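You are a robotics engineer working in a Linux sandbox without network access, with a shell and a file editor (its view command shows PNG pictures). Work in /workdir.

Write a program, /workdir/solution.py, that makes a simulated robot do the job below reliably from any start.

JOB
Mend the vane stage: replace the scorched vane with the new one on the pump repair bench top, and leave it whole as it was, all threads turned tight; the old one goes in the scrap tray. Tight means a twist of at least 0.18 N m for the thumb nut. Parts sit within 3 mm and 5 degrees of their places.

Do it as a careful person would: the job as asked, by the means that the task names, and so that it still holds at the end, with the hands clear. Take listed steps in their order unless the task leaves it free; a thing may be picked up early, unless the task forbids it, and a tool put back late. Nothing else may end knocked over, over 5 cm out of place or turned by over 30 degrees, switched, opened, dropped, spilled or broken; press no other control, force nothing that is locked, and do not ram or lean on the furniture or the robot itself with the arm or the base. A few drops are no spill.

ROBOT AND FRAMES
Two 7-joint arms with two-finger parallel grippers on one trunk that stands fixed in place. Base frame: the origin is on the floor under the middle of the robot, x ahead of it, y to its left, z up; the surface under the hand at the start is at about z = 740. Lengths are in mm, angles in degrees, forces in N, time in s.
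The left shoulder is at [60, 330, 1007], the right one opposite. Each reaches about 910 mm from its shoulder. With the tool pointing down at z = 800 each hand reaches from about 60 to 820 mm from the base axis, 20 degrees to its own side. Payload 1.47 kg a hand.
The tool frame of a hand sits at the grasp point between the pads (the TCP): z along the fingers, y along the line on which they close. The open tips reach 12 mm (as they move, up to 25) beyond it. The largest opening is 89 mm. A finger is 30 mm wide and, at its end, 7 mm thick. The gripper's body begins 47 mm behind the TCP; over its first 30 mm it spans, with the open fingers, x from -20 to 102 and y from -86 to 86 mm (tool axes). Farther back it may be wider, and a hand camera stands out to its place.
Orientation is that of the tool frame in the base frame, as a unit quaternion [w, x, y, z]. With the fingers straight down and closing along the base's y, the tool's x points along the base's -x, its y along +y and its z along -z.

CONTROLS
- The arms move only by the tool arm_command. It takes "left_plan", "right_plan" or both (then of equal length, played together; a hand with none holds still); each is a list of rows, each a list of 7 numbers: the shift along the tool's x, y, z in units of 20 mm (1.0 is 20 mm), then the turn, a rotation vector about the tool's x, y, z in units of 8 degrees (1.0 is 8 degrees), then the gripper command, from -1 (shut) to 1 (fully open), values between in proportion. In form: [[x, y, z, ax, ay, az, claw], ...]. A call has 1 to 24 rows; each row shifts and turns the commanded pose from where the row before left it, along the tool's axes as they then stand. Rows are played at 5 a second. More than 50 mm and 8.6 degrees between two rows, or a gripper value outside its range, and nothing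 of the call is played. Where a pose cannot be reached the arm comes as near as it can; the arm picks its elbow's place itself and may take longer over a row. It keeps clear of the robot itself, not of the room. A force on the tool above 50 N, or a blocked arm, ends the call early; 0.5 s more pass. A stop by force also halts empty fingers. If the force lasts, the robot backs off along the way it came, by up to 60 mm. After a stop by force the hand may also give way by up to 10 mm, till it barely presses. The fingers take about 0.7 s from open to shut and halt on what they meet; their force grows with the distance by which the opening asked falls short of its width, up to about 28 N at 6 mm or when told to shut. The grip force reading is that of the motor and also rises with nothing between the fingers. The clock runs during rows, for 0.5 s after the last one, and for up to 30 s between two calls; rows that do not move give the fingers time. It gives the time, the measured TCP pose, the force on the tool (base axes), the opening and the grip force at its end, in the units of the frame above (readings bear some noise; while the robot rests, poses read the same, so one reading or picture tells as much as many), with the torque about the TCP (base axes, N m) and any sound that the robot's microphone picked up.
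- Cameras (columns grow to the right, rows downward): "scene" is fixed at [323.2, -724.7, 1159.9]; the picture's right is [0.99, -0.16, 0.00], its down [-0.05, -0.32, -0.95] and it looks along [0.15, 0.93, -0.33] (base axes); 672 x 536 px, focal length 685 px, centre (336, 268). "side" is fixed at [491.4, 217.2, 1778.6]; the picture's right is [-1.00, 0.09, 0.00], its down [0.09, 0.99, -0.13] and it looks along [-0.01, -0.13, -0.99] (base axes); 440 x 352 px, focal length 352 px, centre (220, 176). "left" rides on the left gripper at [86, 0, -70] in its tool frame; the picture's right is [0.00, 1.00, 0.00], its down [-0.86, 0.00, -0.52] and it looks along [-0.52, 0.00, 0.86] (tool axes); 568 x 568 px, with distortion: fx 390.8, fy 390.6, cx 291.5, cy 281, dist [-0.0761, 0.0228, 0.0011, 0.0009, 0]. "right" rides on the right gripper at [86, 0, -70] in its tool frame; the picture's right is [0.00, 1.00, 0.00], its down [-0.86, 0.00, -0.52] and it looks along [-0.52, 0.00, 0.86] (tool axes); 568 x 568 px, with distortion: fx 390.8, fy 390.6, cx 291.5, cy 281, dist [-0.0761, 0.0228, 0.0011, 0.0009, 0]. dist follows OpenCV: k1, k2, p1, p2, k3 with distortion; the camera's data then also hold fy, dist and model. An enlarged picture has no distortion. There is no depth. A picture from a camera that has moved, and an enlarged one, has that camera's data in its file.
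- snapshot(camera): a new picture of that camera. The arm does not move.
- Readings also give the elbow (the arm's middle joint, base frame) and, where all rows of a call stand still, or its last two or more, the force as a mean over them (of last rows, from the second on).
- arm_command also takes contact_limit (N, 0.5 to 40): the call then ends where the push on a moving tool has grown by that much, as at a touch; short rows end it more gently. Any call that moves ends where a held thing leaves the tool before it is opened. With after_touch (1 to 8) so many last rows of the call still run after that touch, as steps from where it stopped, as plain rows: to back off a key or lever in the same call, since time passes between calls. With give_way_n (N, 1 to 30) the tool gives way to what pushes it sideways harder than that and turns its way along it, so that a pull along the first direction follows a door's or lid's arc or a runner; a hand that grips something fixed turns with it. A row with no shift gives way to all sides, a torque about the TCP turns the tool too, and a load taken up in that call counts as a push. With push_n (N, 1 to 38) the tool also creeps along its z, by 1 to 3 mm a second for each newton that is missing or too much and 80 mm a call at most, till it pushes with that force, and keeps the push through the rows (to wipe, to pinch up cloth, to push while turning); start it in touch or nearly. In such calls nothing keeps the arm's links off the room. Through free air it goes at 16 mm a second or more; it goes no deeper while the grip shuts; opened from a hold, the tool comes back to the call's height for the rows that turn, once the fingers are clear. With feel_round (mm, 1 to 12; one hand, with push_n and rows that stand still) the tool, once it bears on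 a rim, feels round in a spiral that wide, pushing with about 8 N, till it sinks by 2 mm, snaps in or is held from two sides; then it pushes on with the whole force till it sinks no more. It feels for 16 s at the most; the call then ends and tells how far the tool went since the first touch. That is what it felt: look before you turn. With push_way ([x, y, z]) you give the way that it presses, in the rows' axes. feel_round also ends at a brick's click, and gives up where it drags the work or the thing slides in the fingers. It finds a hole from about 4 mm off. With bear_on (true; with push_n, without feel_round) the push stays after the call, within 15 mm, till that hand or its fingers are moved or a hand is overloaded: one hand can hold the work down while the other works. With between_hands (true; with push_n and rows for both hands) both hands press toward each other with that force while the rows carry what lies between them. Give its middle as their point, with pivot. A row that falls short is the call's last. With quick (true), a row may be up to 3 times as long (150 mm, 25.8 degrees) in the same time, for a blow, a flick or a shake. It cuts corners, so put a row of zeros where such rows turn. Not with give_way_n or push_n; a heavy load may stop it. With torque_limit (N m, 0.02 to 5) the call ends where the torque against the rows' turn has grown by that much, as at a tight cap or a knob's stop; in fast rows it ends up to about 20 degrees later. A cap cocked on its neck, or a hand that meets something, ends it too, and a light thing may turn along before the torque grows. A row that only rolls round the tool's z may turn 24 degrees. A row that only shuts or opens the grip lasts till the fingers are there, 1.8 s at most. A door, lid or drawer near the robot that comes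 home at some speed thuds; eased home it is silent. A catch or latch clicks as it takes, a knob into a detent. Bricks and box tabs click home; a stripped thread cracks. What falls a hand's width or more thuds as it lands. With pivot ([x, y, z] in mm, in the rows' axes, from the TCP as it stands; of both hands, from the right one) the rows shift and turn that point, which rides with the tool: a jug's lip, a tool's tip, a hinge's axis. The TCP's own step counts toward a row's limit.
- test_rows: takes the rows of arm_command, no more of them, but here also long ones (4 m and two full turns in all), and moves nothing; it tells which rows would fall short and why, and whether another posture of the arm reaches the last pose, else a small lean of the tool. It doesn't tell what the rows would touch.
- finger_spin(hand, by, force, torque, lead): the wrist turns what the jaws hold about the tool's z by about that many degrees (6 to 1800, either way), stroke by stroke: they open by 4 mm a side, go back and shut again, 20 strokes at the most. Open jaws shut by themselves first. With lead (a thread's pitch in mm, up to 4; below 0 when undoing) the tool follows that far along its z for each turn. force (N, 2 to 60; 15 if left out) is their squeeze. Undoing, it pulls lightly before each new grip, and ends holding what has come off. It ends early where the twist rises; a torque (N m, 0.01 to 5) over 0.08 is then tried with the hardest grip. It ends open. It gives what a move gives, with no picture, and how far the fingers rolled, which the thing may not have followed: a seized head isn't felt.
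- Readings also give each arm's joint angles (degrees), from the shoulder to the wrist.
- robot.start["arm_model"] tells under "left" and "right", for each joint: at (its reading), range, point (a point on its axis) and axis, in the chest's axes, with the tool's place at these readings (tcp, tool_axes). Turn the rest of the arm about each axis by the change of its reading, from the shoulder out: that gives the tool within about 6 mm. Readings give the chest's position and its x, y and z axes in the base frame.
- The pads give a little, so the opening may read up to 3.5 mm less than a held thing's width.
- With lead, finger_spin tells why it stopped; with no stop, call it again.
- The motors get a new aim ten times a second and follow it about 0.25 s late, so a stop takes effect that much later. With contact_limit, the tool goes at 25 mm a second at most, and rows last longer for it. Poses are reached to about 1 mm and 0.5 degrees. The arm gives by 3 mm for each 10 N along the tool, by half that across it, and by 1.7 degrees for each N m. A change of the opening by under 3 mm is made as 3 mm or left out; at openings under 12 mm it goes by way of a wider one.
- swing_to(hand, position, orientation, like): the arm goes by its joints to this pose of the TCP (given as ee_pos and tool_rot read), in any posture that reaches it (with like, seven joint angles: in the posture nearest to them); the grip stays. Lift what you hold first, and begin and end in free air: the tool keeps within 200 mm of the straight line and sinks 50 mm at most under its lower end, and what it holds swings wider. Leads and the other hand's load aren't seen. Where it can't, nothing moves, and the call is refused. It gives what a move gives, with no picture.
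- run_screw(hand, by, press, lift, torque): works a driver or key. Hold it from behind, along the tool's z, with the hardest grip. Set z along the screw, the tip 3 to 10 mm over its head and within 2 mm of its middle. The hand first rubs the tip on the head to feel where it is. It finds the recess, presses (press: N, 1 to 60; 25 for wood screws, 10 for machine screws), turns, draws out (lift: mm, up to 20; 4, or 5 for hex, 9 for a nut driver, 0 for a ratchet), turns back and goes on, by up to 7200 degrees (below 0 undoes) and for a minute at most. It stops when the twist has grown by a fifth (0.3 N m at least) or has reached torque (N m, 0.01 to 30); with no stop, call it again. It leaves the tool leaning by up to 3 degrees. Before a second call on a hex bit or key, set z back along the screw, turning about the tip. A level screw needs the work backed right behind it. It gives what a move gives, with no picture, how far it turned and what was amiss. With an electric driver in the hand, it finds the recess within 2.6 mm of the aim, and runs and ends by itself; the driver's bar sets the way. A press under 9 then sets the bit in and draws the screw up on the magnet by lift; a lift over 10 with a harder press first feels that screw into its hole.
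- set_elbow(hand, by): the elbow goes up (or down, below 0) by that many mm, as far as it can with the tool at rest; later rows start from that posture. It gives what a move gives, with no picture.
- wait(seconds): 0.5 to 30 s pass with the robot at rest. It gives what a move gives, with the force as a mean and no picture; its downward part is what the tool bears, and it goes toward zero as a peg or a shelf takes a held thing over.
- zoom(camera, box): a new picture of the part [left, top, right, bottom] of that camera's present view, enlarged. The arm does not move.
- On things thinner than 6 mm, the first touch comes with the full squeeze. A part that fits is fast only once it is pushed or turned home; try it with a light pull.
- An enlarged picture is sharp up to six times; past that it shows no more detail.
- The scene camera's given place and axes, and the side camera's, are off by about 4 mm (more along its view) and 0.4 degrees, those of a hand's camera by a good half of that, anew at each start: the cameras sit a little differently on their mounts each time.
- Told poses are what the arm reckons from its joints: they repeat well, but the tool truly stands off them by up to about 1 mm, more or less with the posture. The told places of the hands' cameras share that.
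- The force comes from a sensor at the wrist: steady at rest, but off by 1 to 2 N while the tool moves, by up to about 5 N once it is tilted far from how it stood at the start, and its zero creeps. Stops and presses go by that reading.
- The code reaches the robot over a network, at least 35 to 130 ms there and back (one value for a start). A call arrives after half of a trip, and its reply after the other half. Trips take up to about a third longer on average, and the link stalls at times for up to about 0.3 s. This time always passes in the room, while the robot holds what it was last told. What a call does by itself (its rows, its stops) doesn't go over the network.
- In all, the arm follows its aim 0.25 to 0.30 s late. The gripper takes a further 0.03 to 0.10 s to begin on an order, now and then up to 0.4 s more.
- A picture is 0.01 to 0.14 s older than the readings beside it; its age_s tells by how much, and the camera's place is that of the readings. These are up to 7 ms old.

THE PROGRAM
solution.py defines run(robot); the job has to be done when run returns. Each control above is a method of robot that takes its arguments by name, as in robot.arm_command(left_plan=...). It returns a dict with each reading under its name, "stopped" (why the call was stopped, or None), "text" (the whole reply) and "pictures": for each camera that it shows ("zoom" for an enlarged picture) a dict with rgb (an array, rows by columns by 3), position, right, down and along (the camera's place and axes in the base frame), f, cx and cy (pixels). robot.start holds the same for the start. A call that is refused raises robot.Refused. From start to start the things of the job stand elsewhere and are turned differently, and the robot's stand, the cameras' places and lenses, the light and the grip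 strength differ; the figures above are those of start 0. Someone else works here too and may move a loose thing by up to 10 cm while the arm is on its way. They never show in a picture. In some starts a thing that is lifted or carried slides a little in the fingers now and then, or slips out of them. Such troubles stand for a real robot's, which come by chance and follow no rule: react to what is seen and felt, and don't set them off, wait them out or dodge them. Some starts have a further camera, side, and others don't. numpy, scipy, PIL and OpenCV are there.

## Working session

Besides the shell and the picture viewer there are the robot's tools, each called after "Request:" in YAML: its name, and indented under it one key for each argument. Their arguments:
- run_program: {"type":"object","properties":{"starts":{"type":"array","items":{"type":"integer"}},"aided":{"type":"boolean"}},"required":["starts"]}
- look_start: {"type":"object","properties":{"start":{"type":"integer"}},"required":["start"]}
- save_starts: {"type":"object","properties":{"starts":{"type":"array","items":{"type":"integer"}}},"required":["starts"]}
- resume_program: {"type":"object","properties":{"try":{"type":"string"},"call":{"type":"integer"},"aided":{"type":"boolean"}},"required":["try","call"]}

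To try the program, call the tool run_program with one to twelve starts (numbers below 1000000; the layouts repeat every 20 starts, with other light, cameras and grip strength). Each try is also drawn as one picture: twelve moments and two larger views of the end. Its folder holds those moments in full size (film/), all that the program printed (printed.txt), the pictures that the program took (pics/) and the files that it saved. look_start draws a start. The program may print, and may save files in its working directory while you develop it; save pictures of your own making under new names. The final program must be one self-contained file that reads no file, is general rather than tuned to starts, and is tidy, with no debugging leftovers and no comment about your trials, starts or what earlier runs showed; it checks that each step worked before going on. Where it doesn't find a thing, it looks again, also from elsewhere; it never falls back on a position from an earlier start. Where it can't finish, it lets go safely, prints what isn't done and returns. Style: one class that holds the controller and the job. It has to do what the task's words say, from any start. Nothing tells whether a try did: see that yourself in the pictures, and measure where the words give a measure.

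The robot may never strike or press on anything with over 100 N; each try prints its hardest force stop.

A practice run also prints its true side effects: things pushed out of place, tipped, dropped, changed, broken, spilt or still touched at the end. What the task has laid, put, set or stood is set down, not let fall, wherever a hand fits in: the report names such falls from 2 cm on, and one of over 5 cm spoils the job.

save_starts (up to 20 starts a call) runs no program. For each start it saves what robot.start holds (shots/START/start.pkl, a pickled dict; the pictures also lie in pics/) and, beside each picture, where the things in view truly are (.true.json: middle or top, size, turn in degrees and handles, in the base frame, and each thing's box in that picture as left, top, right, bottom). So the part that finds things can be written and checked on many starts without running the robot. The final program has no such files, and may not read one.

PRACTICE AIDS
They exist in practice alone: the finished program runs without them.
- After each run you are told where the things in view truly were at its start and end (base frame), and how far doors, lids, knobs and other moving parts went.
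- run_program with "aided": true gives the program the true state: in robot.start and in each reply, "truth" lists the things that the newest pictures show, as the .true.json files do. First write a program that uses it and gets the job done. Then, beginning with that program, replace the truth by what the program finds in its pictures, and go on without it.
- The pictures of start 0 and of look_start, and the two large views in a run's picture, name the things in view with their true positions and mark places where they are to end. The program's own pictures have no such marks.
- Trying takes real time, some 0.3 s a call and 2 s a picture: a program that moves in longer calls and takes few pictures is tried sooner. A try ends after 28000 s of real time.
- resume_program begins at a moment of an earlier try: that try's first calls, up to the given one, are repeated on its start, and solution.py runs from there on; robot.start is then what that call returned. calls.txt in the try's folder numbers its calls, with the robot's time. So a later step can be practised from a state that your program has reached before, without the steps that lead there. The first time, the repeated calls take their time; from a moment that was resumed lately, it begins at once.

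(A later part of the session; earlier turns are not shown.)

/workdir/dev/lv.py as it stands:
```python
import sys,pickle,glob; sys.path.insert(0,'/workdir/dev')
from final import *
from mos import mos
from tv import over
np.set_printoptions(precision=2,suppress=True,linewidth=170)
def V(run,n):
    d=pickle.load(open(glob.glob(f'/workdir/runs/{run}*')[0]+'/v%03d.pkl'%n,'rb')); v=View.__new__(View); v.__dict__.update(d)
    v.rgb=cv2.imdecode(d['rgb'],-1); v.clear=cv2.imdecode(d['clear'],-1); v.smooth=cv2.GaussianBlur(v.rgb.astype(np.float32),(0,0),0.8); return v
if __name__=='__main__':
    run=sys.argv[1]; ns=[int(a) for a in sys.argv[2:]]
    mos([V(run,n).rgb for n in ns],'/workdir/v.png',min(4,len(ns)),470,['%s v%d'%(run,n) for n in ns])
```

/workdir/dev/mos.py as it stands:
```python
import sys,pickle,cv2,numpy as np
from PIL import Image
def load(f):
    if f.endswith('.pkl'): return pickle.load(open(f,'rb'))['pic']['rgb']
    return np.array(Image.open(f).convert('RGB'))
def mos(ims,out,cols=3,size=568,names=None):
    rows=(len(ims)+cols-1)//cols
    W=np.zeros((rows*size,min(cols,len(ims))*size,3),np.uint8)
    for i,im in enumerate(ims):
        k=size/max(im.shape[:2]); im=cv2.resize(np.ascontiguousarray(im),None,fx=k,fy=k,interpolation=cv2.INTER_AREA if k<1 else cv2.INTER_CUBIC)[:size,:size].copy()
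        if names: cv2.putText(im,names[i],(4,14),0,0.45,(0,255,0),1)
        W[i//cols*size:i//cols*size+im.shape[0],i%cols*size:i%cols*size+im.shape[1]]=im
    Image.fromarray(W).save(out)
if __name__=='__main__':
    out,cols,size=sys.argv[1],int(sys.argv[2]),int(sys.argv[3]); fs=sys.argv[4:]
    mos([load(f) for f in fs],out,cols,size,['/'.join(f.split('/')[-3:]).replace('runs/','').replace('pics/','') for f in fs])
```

```bash
cd /workdir; awk '$1>=290' runs/020_start0/log.txt | cut -c1-170 | head -120
```

```text
 293.9   feel_to <327.1 215.8 761.6 y89.9> = 4.21 at <327.7 216.5 765.8 y89.8> F [0.0, 0.3, -2.0] w 78.0
 293.9   > release right <327.7 216.2 739.9 y89.8>
 297.3  part_in v21 stator ring <327.7 216.2 739.9 y89.8> 15 = <328.9 216.3 739.9 y90.0>
 297.3 > take_out_vane right
 298.7  TRAVEL SHORT <327.7 216.2 875.9 y89.8> at <327.6 215.8 847.4 y89.8> J [59.3, 33.5, 5.7, 90.8, -3.6, 55.9, -23.8]
 308.5  find_slot = <446.5 51.1 739.2 y90.4>
 310.6  seen_at scorched vane <446.7 31.1 785.2 y-89.6> (2,0.30,0.30,0,0,1) = <447.3 29.9 785.2 y-88.6>
 316.2  feel_to <446.7 18.8 822.2 y-89.6> = -0.10 at <446.1 18.6 822.1 y-89.6 t-0.3,-0.2> F [-0.2, -1.0, 1.0] w 19.6
 319.1  close_on scorched vane <447.3 29.9 785.2 y-88.6> grip6 = True at <446.5 17.1 822.2 y-89.7 t-0.2,-0.4> F [-0.3, -3.8, 0.7] w 6.0
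 322.9   feel_to <446.7 18.8 854.9 y-89.6> 14 = 16.68 at <447.0 17.3 838.3 y-89.8 t-0.1,-0.6> F [-0.9, -4.4, 1.9] w 6.0
 323.9   feel_to <446.7 18.8 822.2 y-89.6> = 15.97 at <447.0 17.4 838.1 y-89.8 t-0.1,-0.9> F [-0.9, -3.9, 0.8] w 6.0
 323.9   > release left <446.7 31.9 785.3 y-89.6 t0.0,-0.4>
 325.5  lift = False
 328.6  seen_at scorched vane <446.7 31.1 785.2 y-89.6> (2,0.30,0.30,0,0,1) = <447.0 32.4 785.2 y-90.1>
 335.9  feel_to <446.7 18.8 822.2 y-89.6> = -0.10 at <446.7 18.8 822.1 y-89.4 t-0.1,0.7> F [-0.5, -0.2, 0.5] w 20.0
 338.0  close_on scorched vane <447.0 32.4 785.2 y-90.1> grip6 = True at <446.6 16.7 822.5 y-89.5 t-0.1,0.4> F [0.7, -2.8, 0.4] w 6.0
 340.6   feel_to <446.7 18.8 855.5 y-89.6> 14 = 22.72 at <445.7 16.6 832.9 y-89.5 t-0.1,0.4> F [0.2, -2.9, -1.3] w 6.0
 341.6   feel_to <446.7 18.8 822.2 y-89.6> = 10.79 at <446.0 16.9 832.8 y-89.5 t-0.1,0.4> F [0.0, -2.5, -0.6] w 6.0
 341.6   > release left <446.6 34.2 784.7 y-89.6 t-0.0,0.4>
 343.0  lift = False
 346.2  seen_at scorched vane <446.7 31.1 785.2 y-89.6> (2,0.30,0.30,0,0,1) = <447.4 29.5 785.1 y-89.0>
 352.6  feel_to <446.7 18.8 822.2 y-89.6> = -0.81 at <446.5 18.6 821.4 y-89.4 t-0.2,0.4> F [-0.6, 0.0, 0.7] w 20.0
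 354.7  close_on scorched vane <447.4 29.5 785.1 y-89.0> grip6 = True at <447.1 16.9 822.4 y-89.7> F [0.8, -2.5, 0.3] w 6.0
 358.2   feel_to <446.7 18.8 855.3 y-89.6> 14 = 26.26 at <445.7 17.1 829.1 y-89.7> F [0.7, -3.3, -2.0] w 6.0
 359.2   feel_to <446.7 18.8 822.2 y-89.6> = 7.59 at <446.4 17.0 829.6 y-89.7> F [0.6, -3.2, -1.4] w 6.0
 359.2   > release left <446.7 31.4 784.9 y-89.6>
 359.2    # stopped in row 3 (left hand): the force on the too  F [2.4, -0.4, 2.8] w 18.4 [445.5, 18.3, 840.2] J [159.3, -31.5, -115.4, 118.7, -36.1, 52.7, -25.4]
 360.6  lift = False
 364.2  seen_at scorched vane <446.7 31.1 785.2 y-89.6> (2,0.30,0.30,0,0,1) = <447.0 30.3 785.2 y-90.7>
 371.8  feel_to <446.7 18.8 822.2 y-89.6> = 0.10 at <446.2 18.6 822.3 y-89.7 t-0.3,0.2> F [-0.4, -0.1, 0.4] w 20.0
 373.6  close_on scorched vane <447.0 30.3 785.2 y-90.7> grip6 = True at <446.8 17.2 823.3 y-89.7> F [0.1, -4.5, 0.3] w 6.0
 376.1   feel_to <446.7 18.8 856.1 y-89.6> 14 = 24.86 at <445.9 17.1 831.3 y-89.6> F [-0.9, -3.3, -0.3] w 6.0
 377.2   feel_to <446.7 18.8 822.2 y-89.6> = 8.85 at <446.4 17.2 830.9 y-89.7 t-0.2,-0.4> F [1.1, -3.9, -1.1] w 6.0
 377.2   > release left <446.7 32.0 784.1 y-89.6>
 379.0  lift = False
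 382.4  seen_at scorched vane <446.7 31.1 785.2 y-89.6> (2,0.30,0.30,0,0,1) = <447.0 32.5 785.2 y-90.6>
 389.4  feel_to <446.7 18.8 822.2 y-89.6> = 0.32 at <447.0 18.3 822.5 y-89.6 t0.2,0.5> F [-0.4, 0.4, 0.3] w 20.0
 391.3  close_on scorched vane <447.0 32.5 785.2 y-90.6> grip6 = True at <446.7 16.9 823.0 y-89.7 t0.2,0.3> F [-0.3, -2.8, 0.3] w 6.0
 395.3   feel_to <446.7 18.8 855.9 y-89.6> 14 = 3.74 at <445.4 18.4 852.2 y-90.0 t0.1,-0.7> F [-0.5, 0.1, -0.1] w 6.0
 397.7   feel_to <446.7 18.8 822.2 y-89.6> = 18.94 at <445.6 18.5 841.1 y-89.9 t0.1,-0.6> F [0.1, 0.3, 0.9] w 6.0
 397.7   > release left <446.6 34.2 784.3 y-89.6 t-0.0,0.3>
 399.2  lift = False
 402.1  seen_at scorched vane <446.7 31.1 785.2 y-89.6> (2,0.30,0.30,0,0,1) = <447.3 30.6 785.2 y-89.0>
 406.7  feel_to <446.7 18.8 822.2 y-89.6> = -0.10 at <446.9 19.0 822.1 y-89.4 t-0.4,-0.1> F [-0.6, 0.0, 0.3] w 20.0
 408.7  close_on scorched vane <447.3 30.6 785.2 y-89.0> grip6 = True at <446.9 16.9 822.6 y-89.6 t-0.3,-0.2> F [0.6, -3.6, 0.6] w 6.0
 412.8   feel_to <446.7 18.8 855.4 y-89.6> 14 = 0.38 at <447.6 21.1 854.9 y-89.1> F [0.3, 0.2, 0.7] w 6.0
 412.8  lift = True
 412.8  > scrap left
 417.9   TRUE scorched vane [  0.7   2.7 -21.8] -106.0 0 [933.0, 962.0]
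 417.9   tray_in v29 <543.2 358.1 739.2 y56.7> = <547.6 359.9 739.2 y56.8>
 427.6   feel_to <543.2 358.1 773.4 y-106.7> = 7.46 at <541.0 361.4 780.8 y-106.1> F [-0.5, -0.5, 1.0] w 6.0
 427.6   > release left <544.9 374.7 743.5 y-106.1 t-0.2,-0.3>
 429.1 > put_in_vane left
 438.3  find_slot = <447.3 50.1 739.9 y90.0>
 442.0  part_in v31 new vane <507.4 -199.1 743.8 y91.7> 15 = <507.3 -199.3 743.8 y89.9>
 448.0  feel_to <507.3 -199.3 786.8 y89.9> = 0.38 at <507.5 -199.5 787.2 y89.8> F [0.3, -0.1, 0.3] w 19.6
 450.0  close_on new vane <507.3 -199.3 743.8 y89.9> grip6 = True at <507.0 -199.4 786.4 y90.0> F [-0.6, 0.0, 0.3] w 6.0
 451.2   feel_to <507.3 -199.3 800.8 y89.9> 14 = 0.13 at <507.1 -199.6 800.7 y90.0> F [0.3, -0.2, 0.1] w 6.0
 451.2  lift = True
 451.2  > insert right <447.3 30.1 785.9 y90.0> 29  ((0,0),(0,0.90),(0,-0.90),(0,1.80),(0,-1.80))
 455.4   TRUE vane [  0.1  -0.7 -27.6] -90.0 1 [829.0, 858.0]
 455.4   fit (v32) <447.9 29.3 827.6 y90.1 t1.0,-1.1> d [-1.72 -0.96 -1.39  1.07 -1.03  0.11] q0.76
 460.1   feel_to <445.5 32.4 836.6 y89.9 t1.1,-0.9> = 9.67 at <445.8 32.7 846.3 y90.0 t1.2,-0.6> F [-0.3, -0.4, 0.7] w 6.0
 464.0   feel_to <444.6 32.4 836.6 y89.9 t1.1,-0.9> = 9.77 at <444.7 32.9 846.4 y90.0 t1.3,-1.0> F [0.6, -0.6, 0.6] w 6.0
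 468.7   feel_to <446.4 32.4 836.6 y89.9 t1.1,-0.9> = 9.05 at <446.1 31.6 845.7 y90.0 t0.9,-0.9> F [-0.5, -0.2, 0.3] w 6.0
 475.1   feel_to <443.7 32.4 836.6 y89.9 t1.1,-0.9> = 9.99 at <444.3 32.5 846.6 y89.8 t1.5,-0.9> F [2.7, 0.1, -0.4] w 6.0
 481.6   feel_to <447.3 32.4 836.6 y89.9 t1.1,-0.9> = 9.79 at <446.6 32.3 846.4 y90.0 t0.3,-0.8> F [-2.4, -0.1, 0.7] w 6.0
 483.6    feel_to <446.6 32.3 862.7 y90.0 t0.3,-0.8> 14 = -0.13 at <448.3 31.6 862.8 y89.9 t0.5,-0.8> F [0.0, 0.3, 0.0] w 6.0
 483.6   lift = True
 483.6   > park right
 490.2    feel_to <340.2 -37.2 779.6 y90.0 t1.1,-0.9> = 2.80 at <341.0 -36.7 782.4 y89.8 t1.4,-1.1> F [-0.2, 0.2, 0.6] w 6.0
 490.2    > release right <342.9 -39.1 739.9 y89.9>
 491.6  insert = False
 495.4  seen_at new vane <447.3 30.1 785.9 y90.0> (2,1,0.30,0,0,4) = None
 498.3  part_in v34 new vane <342.9 -39.1 739.9 y89.9> 15 = <343.0 -37.6 740.0 y89.7>
 503.0  feel_to <343.0 -37.6 783.0 y89.7> = 0.15 at <343.2 -37.9 783.1 y89.4> F [0.3, 0.3, 0.1] w 20.0
 504.8  close_on new vane <343.0 -37.6 740.0 y89.7> grip6 = True at <343.0 -38.0 783.0 y89.4> F [0.3, 0.3, 0.2] w 6.0
 506.0   feel_to <343.0 -37.6 797.0 y89.7> 14 = -0.04 at <342.8 -38.0 797.0 y89.4> F [0.2, 0.2, -0.1] w 6.0
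 506.0  lift = True
 506.0  > insert right <447.3 30.1 785.9 y90.0> 29  ((0,0),(0,0.90),(0,-0.90),(0,1.80),(0,-1.80))
 506.0   # stopped in row 6 (right hand): the held thing left  F [0.1, 0.4, 0.2] w 0.0 [438.8, 23.9, 866.3] J [45.8, 16.0, -3.0, 114.0, 1.2, 50.2, -47.7]
 507.7  ! insert Lost 
 511.2  seen_at new vane <447.3 30.1 785.9 y90.0> (2,1,0.30,0,0,4) = None
 513.5  part_in v36 new vane <438.7 24.3 823.3 y89.9> 15 = None
 513.5  > recover right new vane
 513.5   > seek right new vane
 532.1    likely_points (v37,v38,v39,v40) new vane [438.68  24.34 823.25] = ([372.68  -2.66 745.9 ],[405.68   0.34 801.9 ],[399.68  30.34 809.9 ])
 551.0    pose_in (v41,v42,v43,v44) new vane [372.68  -2.66 745.9 ] = <355.2 -4.4 742.6 y-89.1 t57.3,0.9>
 551.0   > pick_up right new vane
 551.0    best_hold new vane = (grip18,<357.4 -4.6 769.9 y-179.4 t28.6,0.9>)
 556.2    feel_to <334.9 -5.3 808.9 y-179.4 t28.6,0.9> = 0.71 at <335.3 -5.2 808.3 y-179.6 t28.5,0.9> F [0.0, 0.6, 0.4] w 29.6
 560.6    feel_to <358.4 -4.6 768.2 y-179.4 t28.6,0.9> = 0.86 at <358.6 -3.6 769.3 y-179.5 t28.5,1.0> F [-1.7, 0.4, 3.4] w 29.6
 562.5    close_on new vane <355.2 -4.4 742.6 y-89.1 t57.3,0.9> grip18 = True at <358.9 -2.7 770.2 y-179.6 t28.5,0.9> F [0.0, 0.5, 0.3] w 18.0
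 564.7     feel_to <339.3 -4.2 803.7 y-179.5 t28.5,1.0> 14 = -0.16 at <339.2 -3.1 803.9 y-179.5 t28.5,1.0> F [0.0, 0.7, 0.3] w 18.0
 564.7    lift = True
 564.7   pick_up = True
 564.7   > park right
 573.0    feel_to <290.9 -67.9 761.0 y150.5 t-43.2,24.4> = 4.56 at <290.7 -67.1 765.6 y150.4 t-43.1,24.4> F [0.9, 0.1, 1.2] w 18.0
 573.0    > release right <266.9 -53.6 739.9 y-119.5>
 581.8  seen_at new vane <447.3 30.1 785.9 y90.0> (2,1,0.30,0,0,4) = None
 585.0  part_in v46 new vane <266.9 -53.6 739.9 y-119.5> 15 = <268.0 -54.7 739.9 y61.3>
 590.7  feel_to <268.0 -54.7 782.9 y61.3> = -0.07 at <267.8 -54.5 782.8 y61.6> F [0.5, 0.4, -0.1] w 20.0
 592.6  close_on new vane <268.0 -54.7 739.9 y61.3> grip6 = True at <268.2 -54.5 782.7 y61.5> F [0.1, -0.1, 0.0] w 6.0
 593.8   feel_to <268.0 -54.7 796.9 y61.3> 14 = 0.37 at <267.8 -54.0 796.5 y61.5> F [0.2, 0.0, -0.1] w 6.0
 593.8  lift = True
 593.8  > insert right <447.3 30.1 785.9 y90.0> 29  ((0,0),(0,0.90),(0,-0.90),(0,1.80),(0,-1.80))
 597.5   TRUE vane [  0.2  -1.  -29.8] -90.0 0 [827.0, 856.0]
 597.5   fit (v47) <448.8 30.0 827.0 y90.1 t0.9,2.0> d [-0.79 -0.88 -1.06  0.87  2.15  0.23] q0.73
 604.2   feel_to <445.6 29.5 836.7 y89.8 t0.9,2.2> = 3.53 at <446.0 29.4 840.2 y89.9 t0.8,2.3> F [0.1, 0.0, 1.2] w 6.0
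 604.2  insert = True
 604.2  > release right <447.3 30.1 785.9 y90.0>
 608.7  seen_at new vane <447.3 30.1 785.9 y90.0> (2,1,0.30,0,0,4) = <445.8 29.0 785.9 y78.8>
 614.3  feel_to <447.3 17.8 822.9 y90.0> = 0.81 at <448.0 17.8 823.7 y89.9> F [-0.1, -0.1, 0.1] w 20.0
 617.2  close_on new vane <445.8 29.0 785.9 y78.8> grip6 = True at <446.5 17.3 822.6 y89.9> F [-1.3, -1.8, 0.1] w 6.0
 620.1   feel_to <447.3 17.8 855.4 y90.0> 14 = 0.24 at <448.4 17.7 855.1 y89.8> F [0.1, 2.6, -0.1] w 6.0
 620.1  lift = True
 620.1  > insert right <447.3 30.1 785.9 y90.0> 29  ((0,0),(0,0.90),(0,-0.90),(0,1.80),(0,-1.80))
 622.4   TRUE vane [  0.   10.9 -25.4] -90.0 1 [826.0, 855.0]
 622.4   fit (v49) <449.0 28.8 826.1 y91.0 t0.4,1.9> d [-0.85 -1.13 -2.61  0.21  1.72  1.17] q0.96
 628.7   feel_to <445.8 18.2 836.4 y88.8 t0.2,1.5> = 3.50 at <446.0 17.6 839.9 y88.9 t0.2,1.6> F [0.2, -0.2, 0.6] w 6.0
```

View /workdir/runs/020_start0/film.png

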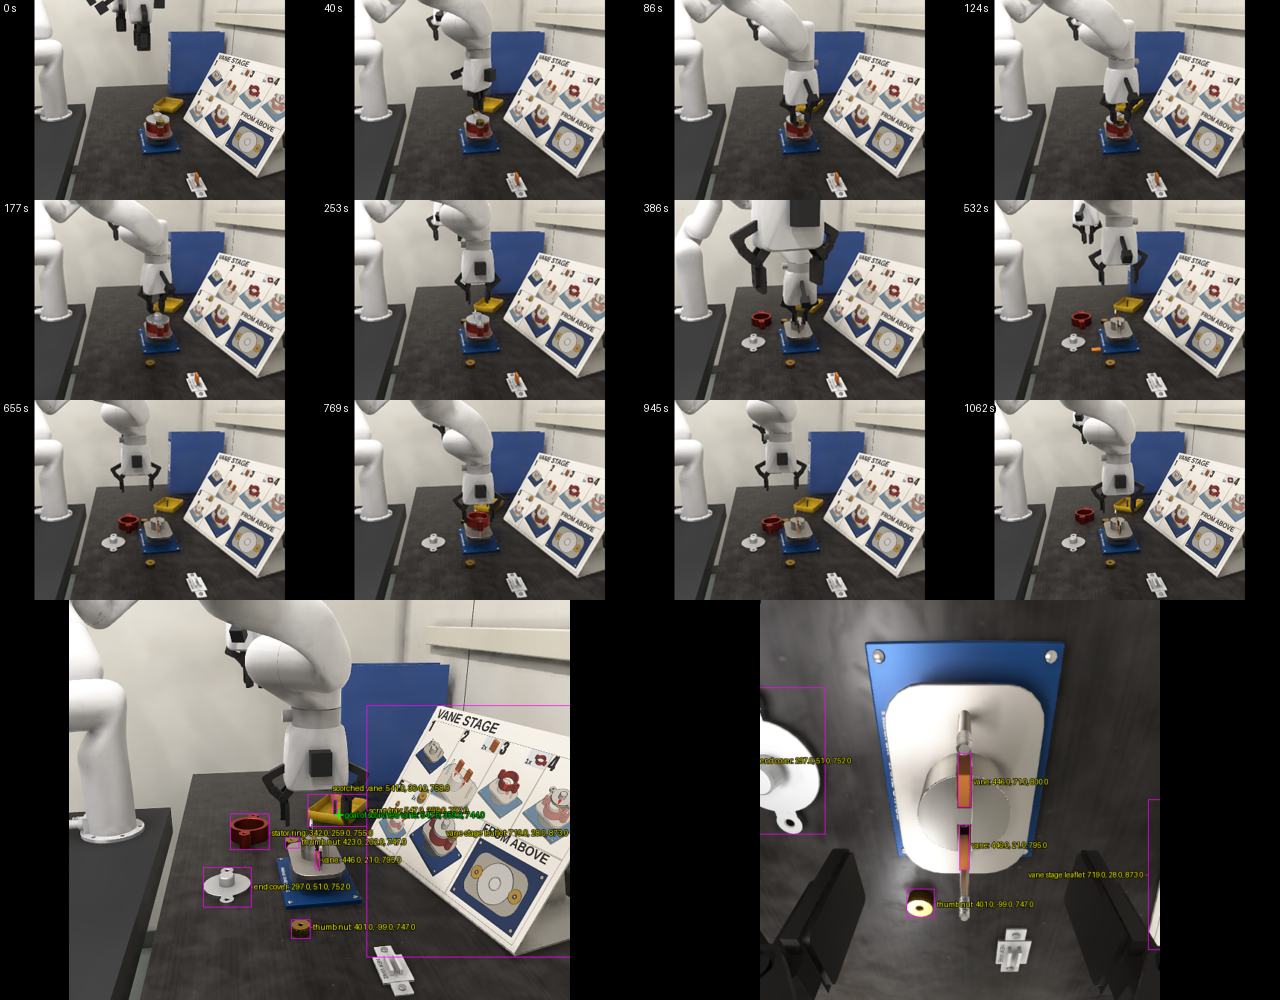

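```bash
cd /workdir; ls runs/020_start0/film; awk '$1>=628' runs/020_start0/log.txt | cut -c1-170 | head -40; python3 dev/lv.py 020_start0 22 23 24 32 47 48 49 50
```

```text
00_0s.png
01_40s.png
02_86s.png
03_124s.png
04_177s.png
05_253s.png
06_386s.png
07_532s.png
08_655s.png
09_769s.png
10_945s.png
11_1062s.png
 628.7   feel_to <445.8 18.2 836.4 y88.8 t0.2,1.5> = 3.50 at <446.0 17.6 839.9 y88.9 t0.2,1.6> F [0.2, -0.2, 0.6] w 6.0
 628.7  insert = True
 628.7  > release right <447.3 30.1 785.9 y90.0>
 633.3  seen_at new vane <447.3 30.1 785.9 y90.0> (2,1,0.30,0,0,4) = <447.3 30.1 785.8 y88.2>
 633.3 > put_on right stator ring
 636.8  part_in v51 stator ring <328.9 216.3 739.9 y90.0> 15 = <328.9 216.1 740.1 y90.0>
 642.8  feel_to <328.9 216.1 766.1 y90.0> = -0.52 at <328.5 215.5 765.6 y90.2 t-0.2,-0.4> F [0.2, 0.2, 0.4] w 88.8
 646.0  close_on stator ring <328.9 216.1 740.1 y90.0> grip78 = True at <329.0 216.3 766.1 y90.2 t-0.3,-0.3> F [0.2, -0.5, 0.5] w 78.0
 647.3   feel_to <328.9 216.1 780.1 y90.0> 14 = 0.23 at <329.0 216.2 779.9 y90.2 t-0.3,-0.3> F [0.1, -0.2, -1.7] w 78.0
 647.3  lift = True
 647.3  > insert right <447.0 50.6 785.9 y89.9> 49.00  [7]
 647.3   # stopped in row 6 (right hand): the held thing left  F [0.3, -0.1, -0.1] w 0.0 [385.0, 138.3, 856.2] J [52.8, 25.9, 2.8, 101.2, -1.6, 53.3, -33.7]
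 649.1  ! insert Lost 
 653.5  seen_at stator ring <447.0 50.6 785.9 y89.9> (1,1,1,1,1,1) = None
 656.4  part_in v53 stator ring <385.0 138.2 830.2 y90.0> 15 = None
 656.4  > recover right stator ring
 656.4   > seek right stator ring
 674.7    likely_points (v54,v55,v56,v57) stator ring [385.05 138.16 830.23] = ([361.05 165.16 753.9 ],[358.05 246.16 745.9 ],[286.05 198.16 745.9 ])
 693.5    pose_in (v58,v59,v60,v61) stator ring [361.05 165.16 753.9 ] = <355.6 179.6 739.9 y-93.3>
 693.5   > pick_up right stator ring
 693.5    best_hold stator ring = (grip78,<351.3 168.5 770.9 y68.7>)
 701.6    feel_to <351.3 168.5 815.9 y68.7> = 0.42 at <350.9 168.6 816.2 y68.7> F [0.5, -0.1, 0.2] w 88.8
 704.9    feel_to <351.3 168.5 768.9 y68.7> = 0.10 at <351.1 168.5 769.0 y68.7> F [0.2, 0.4, 0.2] w 88.8
 706.7    close_on stator ring <355.6 179.6 739.9 y-93.3> grip78 = True at <350.9 168.6 769.2 y68.8 t-0.3,-0.0> F [0.9, 0.2, 0.1] w 78.0
 707.9     feel_to <351.3 168.5 782.9 y68.7> 14 = 0.12 at <350.4 168.1 782.8 y68.8 t-0.3,-0.0> F [0.1, 0.0, -2.7] w 78.0
 707.9    lift = True
 707.9   pick_up = True
 707.9   > park right
 714.1    feel_to <322.7 204.4 765.2 y68.7 t-0.3,-0.0> = 3.90 at <322.8 204.6 769.1 y68.8 t-0.3,-0.0> F [0.1, 0.2, -1.6] w 78.0
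 714.1    > release right <327.1 215.8 739.9 y-93.3>
 718.8  seen_at stator ring <447.0 50.6 785.9 y89.9> (1,1,1,1,1,1) = None
 722.1  part_in v63 stator ring <327.1 215.8 739.9 y-93.3> 15 = <327.9 215.6 739.9 y86.7>
 728.6  feel_to <327.9 215.6 765.9 y86.7> = -0.64 at <328.3 215.9 765.3 y86.4> F [0.2, 0.6, 0.7] w 88.4
 731.0  close_on stator ring <327.9 215.6 739.9 y86.7> grip78 = True at <328.7 215.9 766.0 y86.4> F [0.0, 0.1, 0.5] w 78.0
 732.1   feel_to <327.9 215.6 779.9 y86.7> 14 = -0.30 at <328.5 216.4 780.3 y86.5> F [0.2, 0.2, -2.4] w 78.0
 732.1  lift = True
 732.1  > insert right <447.0 50.6 785.9 y89.9> 49.00  [7]
 736.1   TRUE stator ring [  0.2  -1.2 -10.6] -90.0 0 [849.0, 879.0]
 736.1   fit (v64) <447.8 50.7 848.8 y89.7 t-0.4,-0.1> d [ 0.12 -1.05  0.34 -0.27 -0.13 -0.07] q0.96
 741.6   feel_to <446.2 51.1 808.7 y89.7 t-0.3,-0.4> = 19.38 at <446.2 51.3 828.1 y89.5 t-0.5,-0.6> F [-0.3, 0.1, -1.5] w 78.0
```

View /workdir/v.png

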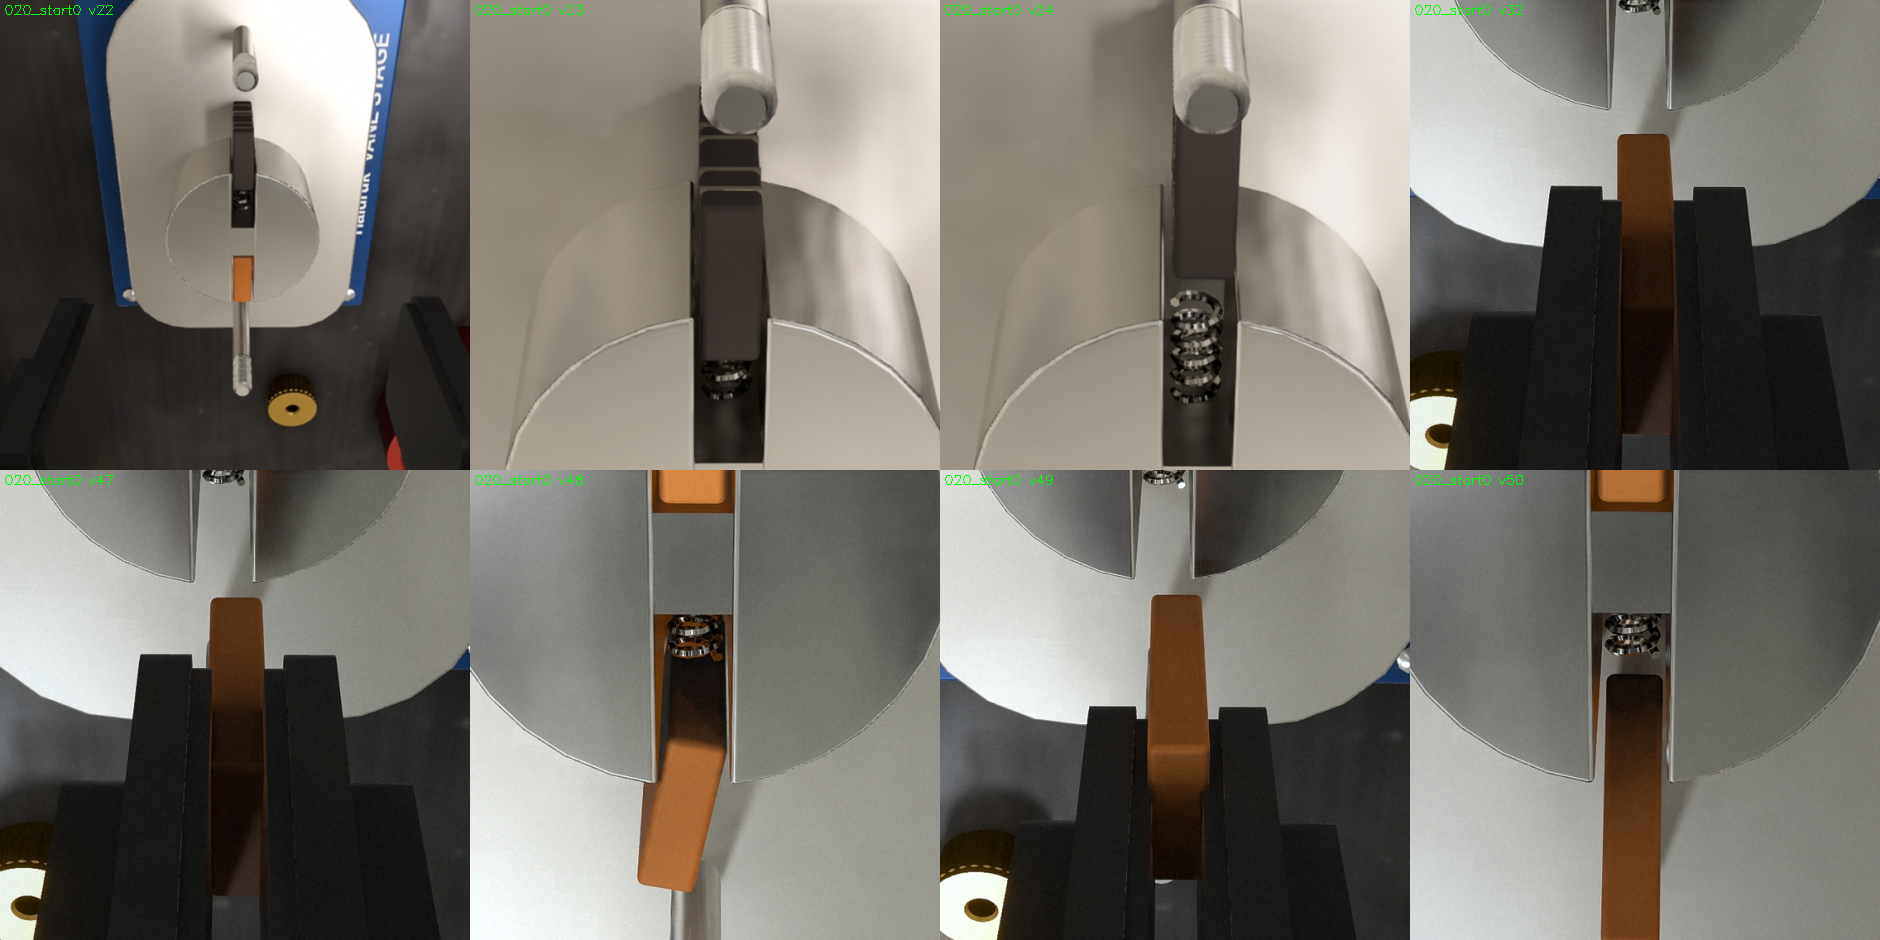

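```bash
cd /workdir; awk '$1>=268&&$1<=360' runs/020_start3/log.txt | cut -c1-160 | head -32; echo; grep -n "take_out_vane\|put_on" runs/020_start4/log.txt; awk '/take_out_vane/{f=1} /put_on/{f=0} f' runs/020_start4/log.txt | cut -c1-160 | head -60
```

```text
 274.0   feel_to <345.8 47.7 771.6 y59.9 t0.1,-0.3> = 3.33 at <345.9 48.0 774.9 y60.1 t-0.0,-0.4> F [-0.5, 0.1, 0.7] w 26.0
 274.0   > release right <345.5 47.3 740.4 y60.0>
 278.3  part_in v19 end cover <345.5 47.3 740.4 y60.0> 15 = <344.3 47.4 740.0 y60.0>
 278.3 > take_off right stator ring
 281.6  part_in v20 stator ring <495.5 2.0 786.4 y90.0> 15 = <495.5 2.2 786.8 y89.9>
 286.7  feel_to <495.5 2.2 812.8 y89.9> = 0.55 at <494.9 1.5 813.3 y89.8> F [-0.6, -0.2, 0.7] w 88.7
 289.8  close_on stator ring <495.5 2.2 786.8 y89.9> grip78 = True at <495.2 2.6 813.5 y89.8> F [-0.4, 0.1, 2.4] w 78.1
 289.8    # stopped in row 1 (right hand): the held thing left  F [-0.8, 0.1, 0.8] w 50.5 [495.7, 2.2, 846.4] J [31.5, 22.8, 6.5, 107.9, -3.4, 49.5, -50.1]
 292.2   ! feel_to Lost 
 292.2  ! lift Lost 
 292.2  # stopped in row 1 (right hand): the held thing left  F [-0.5, 0.6, 0.4] w 0.0 [495.3, 2.0, 854.0] J [31.4, 22.1, 6.6, 107.6, -3.3, 50.6, -50.1]
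 292.9  TRAVEL SHORT <495.7 1.8 895.7 y89.9> at <495.3 2.0 854.0 y89.8> J [31.4, 22.1, 6.6, 107.6, -3.3, 50.6, -50.1]
 295.4  part_in v21 stator ring <495.7 1.9 819.7 y89.9> 15 = None
 295.4  > recover right stator ring
 295.4   > seek right stator ring
 313.4    likely_points (v22,v23,v24,v25) stator ring [495.74   1.88 819.66] = ([495.74   1.88 810.4 ],[495.74 -79.12 794.4 ],[495.74  82.88 802.4 ])
 332.0    pose_in (v26,v27,v28,v29) stator ring [495.74   1.88 810.4 ] = <495.1 1.4 786.5 y-90.2>
 332.0   > pick_up right stator ring
 332.0    best_hold stator ring = (grip78,<486.3 -10.7 802.5 y53.8>)
 340.2    feel_to <486.3 -10.8 847.5 y53.8> = 0.90 at <486.0 -10.6 846.6 y53.7 t-0.4,0.2> F [-0.6, -0.1, 0.8] w 88.7
 343.5    feel_to <486.3 -10.7 800.5 y53.8> = -0.63 at <486.2 -10.6 799.9 y53.7 t-0.4,0.2> F [-0.7, 0.4, 0.2] w 88.7
 345.1    close_on stator ring <495.1 1.4 786.5 y-90.2> grip78 = True at <487.3 -10.2 802.8 y53.7 t-0.0,0.3> F [0.0, -0.6, 4.6] w 78.1
 347.1     feel_to <486.3 -10.7 835.8 y53.8> 14 = 2.14 at <487.2 -11.0 833.7 y53.5 t0.0,-0.3> F [3.2, 1.3, -3.0] w 78.1
 347.1    lift = True
 347.1   pick_up = True
 347.1   > park right
 354.5    feel_to <437.7 -183.6 752.7 y23.8> = 4.40 at <437.8 -183.4 757.1 y23.9 t0.3,0.2> F [-0.7, -0.1, -1.9] w 78.1
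 354.5    > release right <450.6 -177.7 740.4 y-120.0>
 358.6  part_in v30 stator ring <450.6 -177.7 740.4 y-120.0> 15 = <450.3 -176.2 740.8 y60.3>
 358.6 > take_out_vane right

47: 292.0 > take_out_vane right
85: 394.0 > put_on right stator ring
218: 823.8 ! put_on Unfinished the stator ring is not in its place
 292.0 > take_out_vane right
 303.8  find_slot = <545.7 -100.1 739.9 y90.3>
 306.0  seen_at scorched vane <545.8 -120.1 785.9 y-89.7> (2,0.30,0.30,0,0,1) = <545.8 -121.1 786.0 y-89.5>
 312.2  feel_to <545.8 -132.4 822.9 y-89.7> = 0.30 at <546.3 -132.2 823.2 y-89.6> F [0.0, -0.7, -0.4] w 19.6
 315.0  close_on scorched vane <545.8 -121.1 786.0 y-89.5> grip6 = True at <545.8 -132.8 822.4 y-89.6> F [0.5, -0.3, 0.0] w 5.9
 316.9   feel_to <545.8 -132.4 855.2 y-89.7> 14 = 0.61 at <545.9 -132.5 854.6 y-89.6> F [0.3, -0.4, 0.0] w 5.9
 316.9  lift = True
 316.9  > scrap left
 322.5   TRUE scorched vane [  6.7   9.8 -21.6] -126.0 0 [872.0, 901.0]
 322.5   tray_in v24 <567.9 182.2 739.9 y72.3> = <573.2 181.0 739.9 y72.5>
 328.0   feel_to <567.9 182.2 773.2 y-126.2> = 7.11 at <567.8 181.1 780.3 y-126.3> F [0.0, -0.2, 1.0] w 5.9
 328.0   > release left <574.6 190.4 743.8 y-126.3>
 329.5 > put_in_vane left
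 340.8  find_slot = <547.9 -99.4 740.1 y90.0>
 344.3  part_in v26 new vane <607.1 -349.0 744.1 y88.6> 15 = <607.8 -349.0 744.0 y89.8>
 351.7  feel_to <607.8 -349.0 787.0 y89.8> = -0.64 at <607.4 -349.5 786.4 y89.7 t-0.4,0.1> F [0.2, 0.6, -0.1] w 20.5
 354.5  close_on new vane <607.8 -349.0 744.0 y89.8> grip6 = True at <607.8 -348.6 786.7 y89.7 t-0.4,0.1> F [-0.6, 0.6, 0.3] w 5.9
 355.6   feel_to <607.8 -349.0 801.0 y89.8> 14 = 0.15 at <607.9 -348.6 800.9 y89.7 t-0.4,0.1> F [0.3, -0.1, -0.1] w 5.9
 355.6  lift = True
 355.6  > insert right <547.9 -119.4 786.1 y90.0> 29  ((0,0),(0,0.90),(0,-0.90),(0,1.80),(0,-1.80))
 359.7   TRUE vane [ -1.   -1.  -29.7] -90.0 1 [829.0, 858.0]
 359.7   fit (v27) <547.3 -120.0 828.6 y89.9 t0.5,1.0> d [-0.55  0.78 -0.32 -0.14  0.87 -0.11] q0.11
 366.0   feel_to <547.9 -119.1 836.9 y90.0> = 3.54 at <546.8 -119.5 840.4 y90.2> F [-0.8, 0.3, 0.1] w 5.9
 366.0  insert = True
 366.0  > release right <547.9 -119.4 786.1 y90.0>
 370.4  seen_at new vane <547.9 -119.4 786.1 y90.0> (2,1,0.30,0,0,4) = <546.5 -118.8 786.1 y84.5>
 377.4  feel_to <547.9 -131.7 823.1 y90.0> = 0.00 at <547.9 -131.7 823.1 y90.2 t-0.4,0.1> F [0.4, 0.4, -0.1] w 20.0
 379.2  close_on new vane <546.5 -118.8 786.1 y84.5> grip6 = True at <547.1 -132.5 823.3 y90.2 t-0.5,-0.0> F [-2.0, -1.0, 1.0] w 5.9
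 381.1   feel_to <547.9 -131.7 856.1 y90.0> 14 = -0.76 at <548.0 -132.1 856.9 y90.1> F [0.2, 0.6, -0.7] w 5.9
 381.1  lift = True
 381.1  > insert right <547.9 -119.4 786.1 y90.0> 29  ((0,0),(0,0.90),(0,-0.90),(0,1.80),(0,-1.80))
 383.2   TRUE vane [ -0.1   4.9 -22.1] -90.0 1 [830.0, 860.0]
 383.2   fit (v29) <549.4 -124.1 828.4 y90.1 t0.9,-3.2> d [-4.9  -1.61 -1.56  0.52 -3.07 -0.06] q0.60
 385.9   feel_to <547.9 -133.1 836.9 y90.0> = 21.71 at <548.1 -132.7 858.6 y90.2 t-0.4,0.1> F [-0.5, 0.6, -0.1] w 5.9
 389.7   feel_to <547.0 -133.1 836.9 y90.0> = 0.12 at <546.4 -133.4 837.0 y89.6> F [0.2, 0.5, 0.1] w 5.9
 389.7  insert = True
 389.7  > release right <547.9 -119.4 786.1 y90.0>
 394.0  seen_at new vane <547.9 -119.4 786.1 y90.0> (2,1,0.30,0,0,4) = <547.9 -119.4 786.1 y87.8>
```

```bash
cd /workdir; ls dev/old; grep -n "def " dev/old/p2_job.py | sed -n 30,80p | tr '\n' ' '; grep -h "TRUE vane\|TRUE scor" runs/01[5-9]*/log.txt runs/020*/log.txt | cut -c1-100
```

```text
p1_vision.py
p2_job.py
p3_log.py
242:    def room(self, point, part=None): 254:    def handiest(self, part, pose): 256:        def merit(option): 265:    def outlooks(self, around): 273:    def stage_in(self, views, around, half): 286:    def find_stage(self): 297:    def survey(self, stage): 299:        def above(height, turn, along=0): 302:        def look(): 327:    def tray_in(self, view, around): 340:    def find_tray(self, view): 351:    def part_in(self, view, part, around, half): 362:    def locate(self, part): 381:    def hover(self, part, pose): 388:    def reach_for(self, part, tool): 399:    def take(self, part, pose, hold=None): 411:    def holding(self, part, pose): 418:    def fetch(self, part): 426:    def lift(self, force=14): 432:    def tool_for(self, pose): 436:    def check_grasp(self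): 447:    def release(self, pose): 452:    def free_spots(self, part): 467:    def park(self): 482:    def probe(self, seat, depth, tries): 495:    def insert(self, seat, entry, depth, tries): 502:    def seen_at(self, part, pose, spread=(1, 1, 1, 1, 1, 1)): 510:    def seat_of(self, part): 518:    def regrip(self, part, rise, wind): 525:    def stroke(self, part, rise, angle, **limits): 533:    def nut_pose(self, part, rise, wind): 538:    def nut_rise(self, part): 548:    def undo(self, part): 570:    def twist(self): 573:    def tighten(self, part): 589:    def screw_on(self, part): 607:    def run_down(self, part, rise): 616:    def bring(self, part, deliver): 630:    def put_aside(self, part): 633:    def onto_studs(self, seat): 637:    def take_off(self, part): 641:    def put_on(self, part): 653:    def find_slot(self): 666:    def take_out_vane(self): 679:    def scrap(self, part): 695:    def find_new_vane(self): 704:    def into_slot(self, seat): 713:    def put_in_vane(self): 727:    def mend(self): 750:def run(robot):  322.0   TRUE scorched vane [  2.6  11.2 -23.3] -106.0 0 [901.0, 930.0]
 356.5     TRUE vane [  0.6  11.7 -21.7] -90.0 1 [829.0, 858.0]
 303.9   TRUE scorched vane [  6.7   9.8 -22. ] -126.0 0 [903.0, 932.0]
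 336.0     TRUE vane [ -0.8  11.  -22.7] -90.0 1 [829.0, 858.0]
 364.4    TRUE vane [  0.   11.6 -22.6] -90.0 1 [776.0, 805.0]
 385.3     TRUE vane [  0.   10.7 -23.8] -90.0 1 [827.0, 856.0]
 413.7    TRUE vane [ -0.3  10.5 -23.7] -90.0 1 [774.0, 803.0]
 307.3   TRUE scorched vane [  7.   10.  -22.8] -126.0 0 [902.0, 931.0]
 337.5     TRUE vane [  0.5  10.6 -22.8] -90.0 1 [828.0, 857.0]
 417.9   TRUE scorched vane [  0.7   2.7 -21.8] -106.0 0 [933.0, 962.0]
 455.4   TRUE vane [  0.1  -0.7 -27.6] -90.0 1 [829.0, 858.0]
 597.5   TRUE vane [  0.2  -1.  -29.8] -90.0 0 [827.0, 856.0]
 622.4   TRUE vane [  0.   10.9 -25.4] -90.0 1 [826.0, 855.0]
 322.5   TRUE scorched vane [  6.7   9.8 -21.6] -126.0 0 [872.0, 901.0]
 359.7   TRUE vane [ -1.   -1.  -29.7] -90.0 1 [829.0, 858.0]
 383.2   TRUE vane [ -0.1   4.9 -22.1] -90.0 1 [830.0, 860.0]
 338.9   TRUE scorched vane [  7.3  10.  -22.5] -126.0 0 [872.0, 901.0]
 371.3   TRUE vane [  0.4  -1.8 -28.6] -89.0 0 [828.0, 857.0]
```

```bash
cd /workdir; awk '$1>=358' runs/020_start3/log.txt | cut -c1-160 | head -16; sed -n 660,726p dev/old/p2_job.py;  grep -h "feel_to.* 8[23][0-9]\.[0-9] y" runs/01[67]*/log.txt | head -0; awk '/put_in_vane/{f=1} /put_on/{f=0} f' runs/018_start0/log.txt runs/020_start5/log.txt| cut -c1-160 | head -40
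```

```text
 358.6  part_in v30 stator ring <450.6 -177.7 740.4 y-120.0> 15 = <450.3 -176.2 740.8 y60.3>
 358.6 > take_out_vane right
 368.3  find_slot = <495.5 -0.5 740.2 y89.9>
 370.4  seen_at scorched vane <495.5 -20.5 786.2 y-90.1> (2,0.30,0.30,0,0,1) = <495.6 -21.6 786.3 y-89.9>
 377.0  feel_to <495.4 -32.8 823.2 y-90.1> = 0.50 at <495.7 -32.5 823.7 y-90.4 t-0.3,-0.3> F [0.2, -0.5, -0.3] w 19.5
 379.0  close_on scorched vane <495.6 -21.6 786.3 y-89.9> grip6 = True at <495.8 -32.9 824.0 y-90.3 t-0.2,-0.3> F [0.8, -1.2, -0.1] w 5.9
 380.2   feel_to <495.4 -32.8 856.7 y-90.1> 14 = 32.37 at <495.7 -33.0 824.3 y-90.3> F [0.1, -0.8, 0.2] w 5.9
 381.0   feel_to <495.4 -32.8 823.2 y-90.1> = 1.12 at <495.6 -33.0 824.3 y-90.2> F [2.2, -2.0, 1.0] w 5.9
 381.0   > release left <495.5 -21.3 785.6 y-90.1 t-0.0,-0.3>
 382.4  lift = False
 385.8  seen_at scorched vane <495.5 -20.5 786.2 y-90.1> (2,0.30,0.30,0,0,1) = <495.1 -21.4 786.4 y-90.3>
 390.5  feel_to <495.4 -32.8 823.2 y-90.1> = -0.20 at <495.3 -32.9 823.0 y-90.2> F [0.2, -0.5, -0.2] w 20.1
 392.3  close_on scorched vane <495.1 -21.4 786.4 y-90.3> grip6 = True at <495.7 -33.1 823.4 y-90.1> F [1.4, -0.8, -0.3] w 5.9
 393.5   feel_to <495.4 -32.8 856.0 y-90.1> 14 = 32.54 at <495.6 -33.1 823.5 y-90.1> F [0.9, -0.8, -0.1] w 5.9
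 394.3   feel_to <495.4 -32.8 823.2 y-90.1> = 0.01 at <495.3 -32.8 823.3 y-90.2 t0.3,-0.0> F [2.8, -2.1, -0.2] w 5.9
 394.3   > release left <495.5 -21.0 786.2 y-90.1>
            pose, _, score = max((fit([view], OPEN_EDGES, stage @ frame(yaw=flip), (1, 1, 0, 0, 0, 1))
                                  for flip in (0, 180)), key=lambda result: result[2])
            if score > 0.5:
                return pose
        raise Unfinished("the rotor was not found")

    def take_out_vane(self):
        part = self.old
        for _ in range(4):
            part.pose = self.find_slot() @ part.seat
            hold = min((part.hold @ frame(yaw=turn) for turn in (0, 180)), key=lambda h: abs(self.wind(part.pose @ h)))
            try:
                if self.take(part, part.pose, hold):
                    self.lift()
                    return self.scrap(part)
            except Lost:
                self.rise(10)
        raise Unfinished("the scorched vane did not come out")

    def scrap(self, part):
        """Stand the held vane in the tray."""
        for _ in range(4):
            tray = self.tray
            spot = frame(*tray[:2, 3], self.bench() + 4)
            spot = frame(*tray[:2, 3], self.bench() + 4 + part.hold[2, 3], self.bearing(spot) - 110) @ DOWN
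            start = self.aim[self.hand]
            self.travel(frame(0, spot[1, 3] - start[1, 3], 0) @ at_height(start, self.bench() + 220))
            self.travel(frame(z=160) @ spot)
            self.find_tray(self.look())
            if gap(tray, self.tray) < 20:
                self.travel(frame(z=32) @ spot)
                self.lower(frame(z=-4) @ spot, force=3)
                return self.release(self.tool() @ self.grasp)
        raise Unfinished("the scorched vane is not in the scrap tray")

    def find_new_vane(self):
        around = frame(60, -250, 4) @ frame(*self.stage[self.hand][:3, 3])
        for view in self.outlooks(around):
            self.new.pose = self.part_in(view, self.new, around, 150)
            if self.new.pose is not None:
                self.holder = frame(z=-4) @ self.new.pose
                return
        raise Unfinished("the new vane was not found")

    def into_slot(self, seat):
        """Set the held vane in the slot, then draw it out till the fingers pass down beside the rotor."""
        across = [(3, 0), (3, 0.9), (3, -0.9), (3, 1.8), (3, -1.8)]
        if not self.insert(seat, 29, 22, across):
            return False
        y = between(seat, self.tool() @ self.grasp)[1, 3]
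        x = FINGERS_CLEAR - between(self.slot, self.tool_for(seat))[0, 3]
        return self.probe(seat, 0, [(x - back, y) for back in (0, 0.9, 1.8, 2.7)])

    def put_in_vane(self):
        part = self.new
        self.slot = self.find_slot()
        seat = self.slot @ part.seat
        for _ in range(3):
            self.bring(part, lambda: self.into_slot(seat))
            self.release(seat)
            self.hover(part, seat)
            off = self.seen_at(part, seat, (2, 1, 0.3, 0, 0, 4))
            if off is not None and np.linalg.norm(off[:3]) < 2 and abs(off[5]) < 3:
                return
            raise Unfinished("the new vane is askew")
        raise Unfinished("the new vane is not in its slot")

 330.6 > put_in_vane right
 336.3  find_slot = <447.0 49.8 739.8 y90.1>
 336.3  > fetch right new vane
 340.5   part_in v24 new vane <506.8 -199.4 743.7 y90.8> 15 = <506.9 -199.3 743.7 y90.2>
 347.9    lower <507.0 -211.1 780.7 y90.2> = -0.41 at <506.2 -211.3 780.3 y90.2> F [-0.2, 0.1, 0.3] w 20.0
 351.0   take new vane <506.9 -199.3 743.7 y90.2> = True at <507.0 -211.4 780.6 y90.2> F [-1.5, -0.1, 0.2] w 6.0
 352.2   lift = True at <507.3 -210.9 795.0 y90.2> F [0.1, 0.4, -0.1] w 6.0
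 352.2  fetch = True
 352.2  > into_slot right <447.1 29.3 785.8 y90.1>
 352.2   > insert right <447.1 29.3 785.8 y90.1> 29 22 ((3,0),(3,0.90),(3,-0.90),(3,1.80),(3,-1.80))
 356.5     TRUE vane [  0.6  11.7 -21.7] -90.0 1 [829.0, 858.0]
 356.5    check_grasp = ([-0.03  0.    0.01 -0.   -0.11 -0.01],0.48)
 359.5     lower <447.3 20.1 841.7 y90.1> = 0.01 at <446.8 20.4 841.7 y90.2 t-0.4,-0.2> F [-2.3, 1.3, 1.3] w 6.0
 359.5    probe <447.1 29.3 785.8 y90.1> 22 ((3,0),(3,0.90),(3,-0.90),(3,1.80),(3,-1.80)) = True
 359.5   insert = True
 362.5    lower <446.7 17.6 819.7 y90.1> = 20.41 at <446.6 17.5 840.1 y90.1 t-0.3,-0.3> F [-0.4, 0.7, 0.0] w 6.0
 370.4    lower <446.7 16.7 819.7 y90.1> = 4.21 at <446.2 16.5 823.9 y90.0 t-0.6,0.0> F [-2.4, 3.4, 1.1] w 6.0
 370.4   probe <447.1 29.3 785.8 y90.1> 0 ((0.42,0.58),(-0.48,0.58),(-1.38,0.58),(-2.28,0.58)) = True
 370.4  into_slot = True
 370.4  > release right <447.1 29.3 785.8 y90.1>
 375.6  seen_at new vane <447.1 29.3 785.8 y90.1> (2,1,0.30,0,0,4) = [-0.58  0.21 -0.05  0.    0.   -0.  ]
 345.0 > put_in_vane left
 353.8  find_slot = <495.3 -99.1 739.8 y90.3>
 357.5  part_in v27 new vane <554.5 -348.2 743.7 y92.1> 15 = <555.5 -348.3 743.8 y90.4>
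 364.1  feel_to <555.5 -348.3 786.8 y90.4> = -0.25 at <555.5 -348.3 786.5 y90.6 t0.2,-0.3> F [0.0, -0.1, 0.1] w 20.4
 366.1  close_on new vane <555.5 -348.3 743.8 y90.4> grip6 = True at <555.6 -348.3 786.8 y90.6 t0.3,-0.3> F [-0.1, -0.2, 0.0] w 5.9
 367.2   feel_to <555.5 -348.3 800.8 y90.4> 14 = -0.85 at <555.1 -348.5 801.6 y90.6 t0.3,-0.3> F [0.1, -0.3, -0.3] w 5.9
 367.2  lift = True
 367.2  > insert right <495.4 -119.1 785.8 y90.3> 29  ((0,0),(0,0.90),(0,-0.90),(0,1.80),(0,-1.80))
 371.3   TRUE vane [  0.4  -1.8 -28.6] -89.0 0 [828.0, 857.0]
 371.3   fit (v28) <494.1 -120.1 827.3 y90.0 t-0.7,1.5> d [-0.86  0.61 -0.45 -0.73  1.55 -0.62] q0.77
 378.5   feel_to <496.5 -119.3 836.6 y90.9 t-0.7,1.2> = 3.41 at <496.7 -119.7 840.0 y91.0 t-0.7,1.0> F [0.0, -0.4, -0.1] w 5.9
 378.5  insert = True
 378.5  > release right <495.4 -119.1 785.8 y90.3>
 383.0  seen_at new vane <495.4 -119.1 785.8 y90.3> (2,1,0.30,0,0,4) = <495.2 -119.4 785.8 y89.9>grep: runs/01[67]*/log.txt: No such file or directory
```

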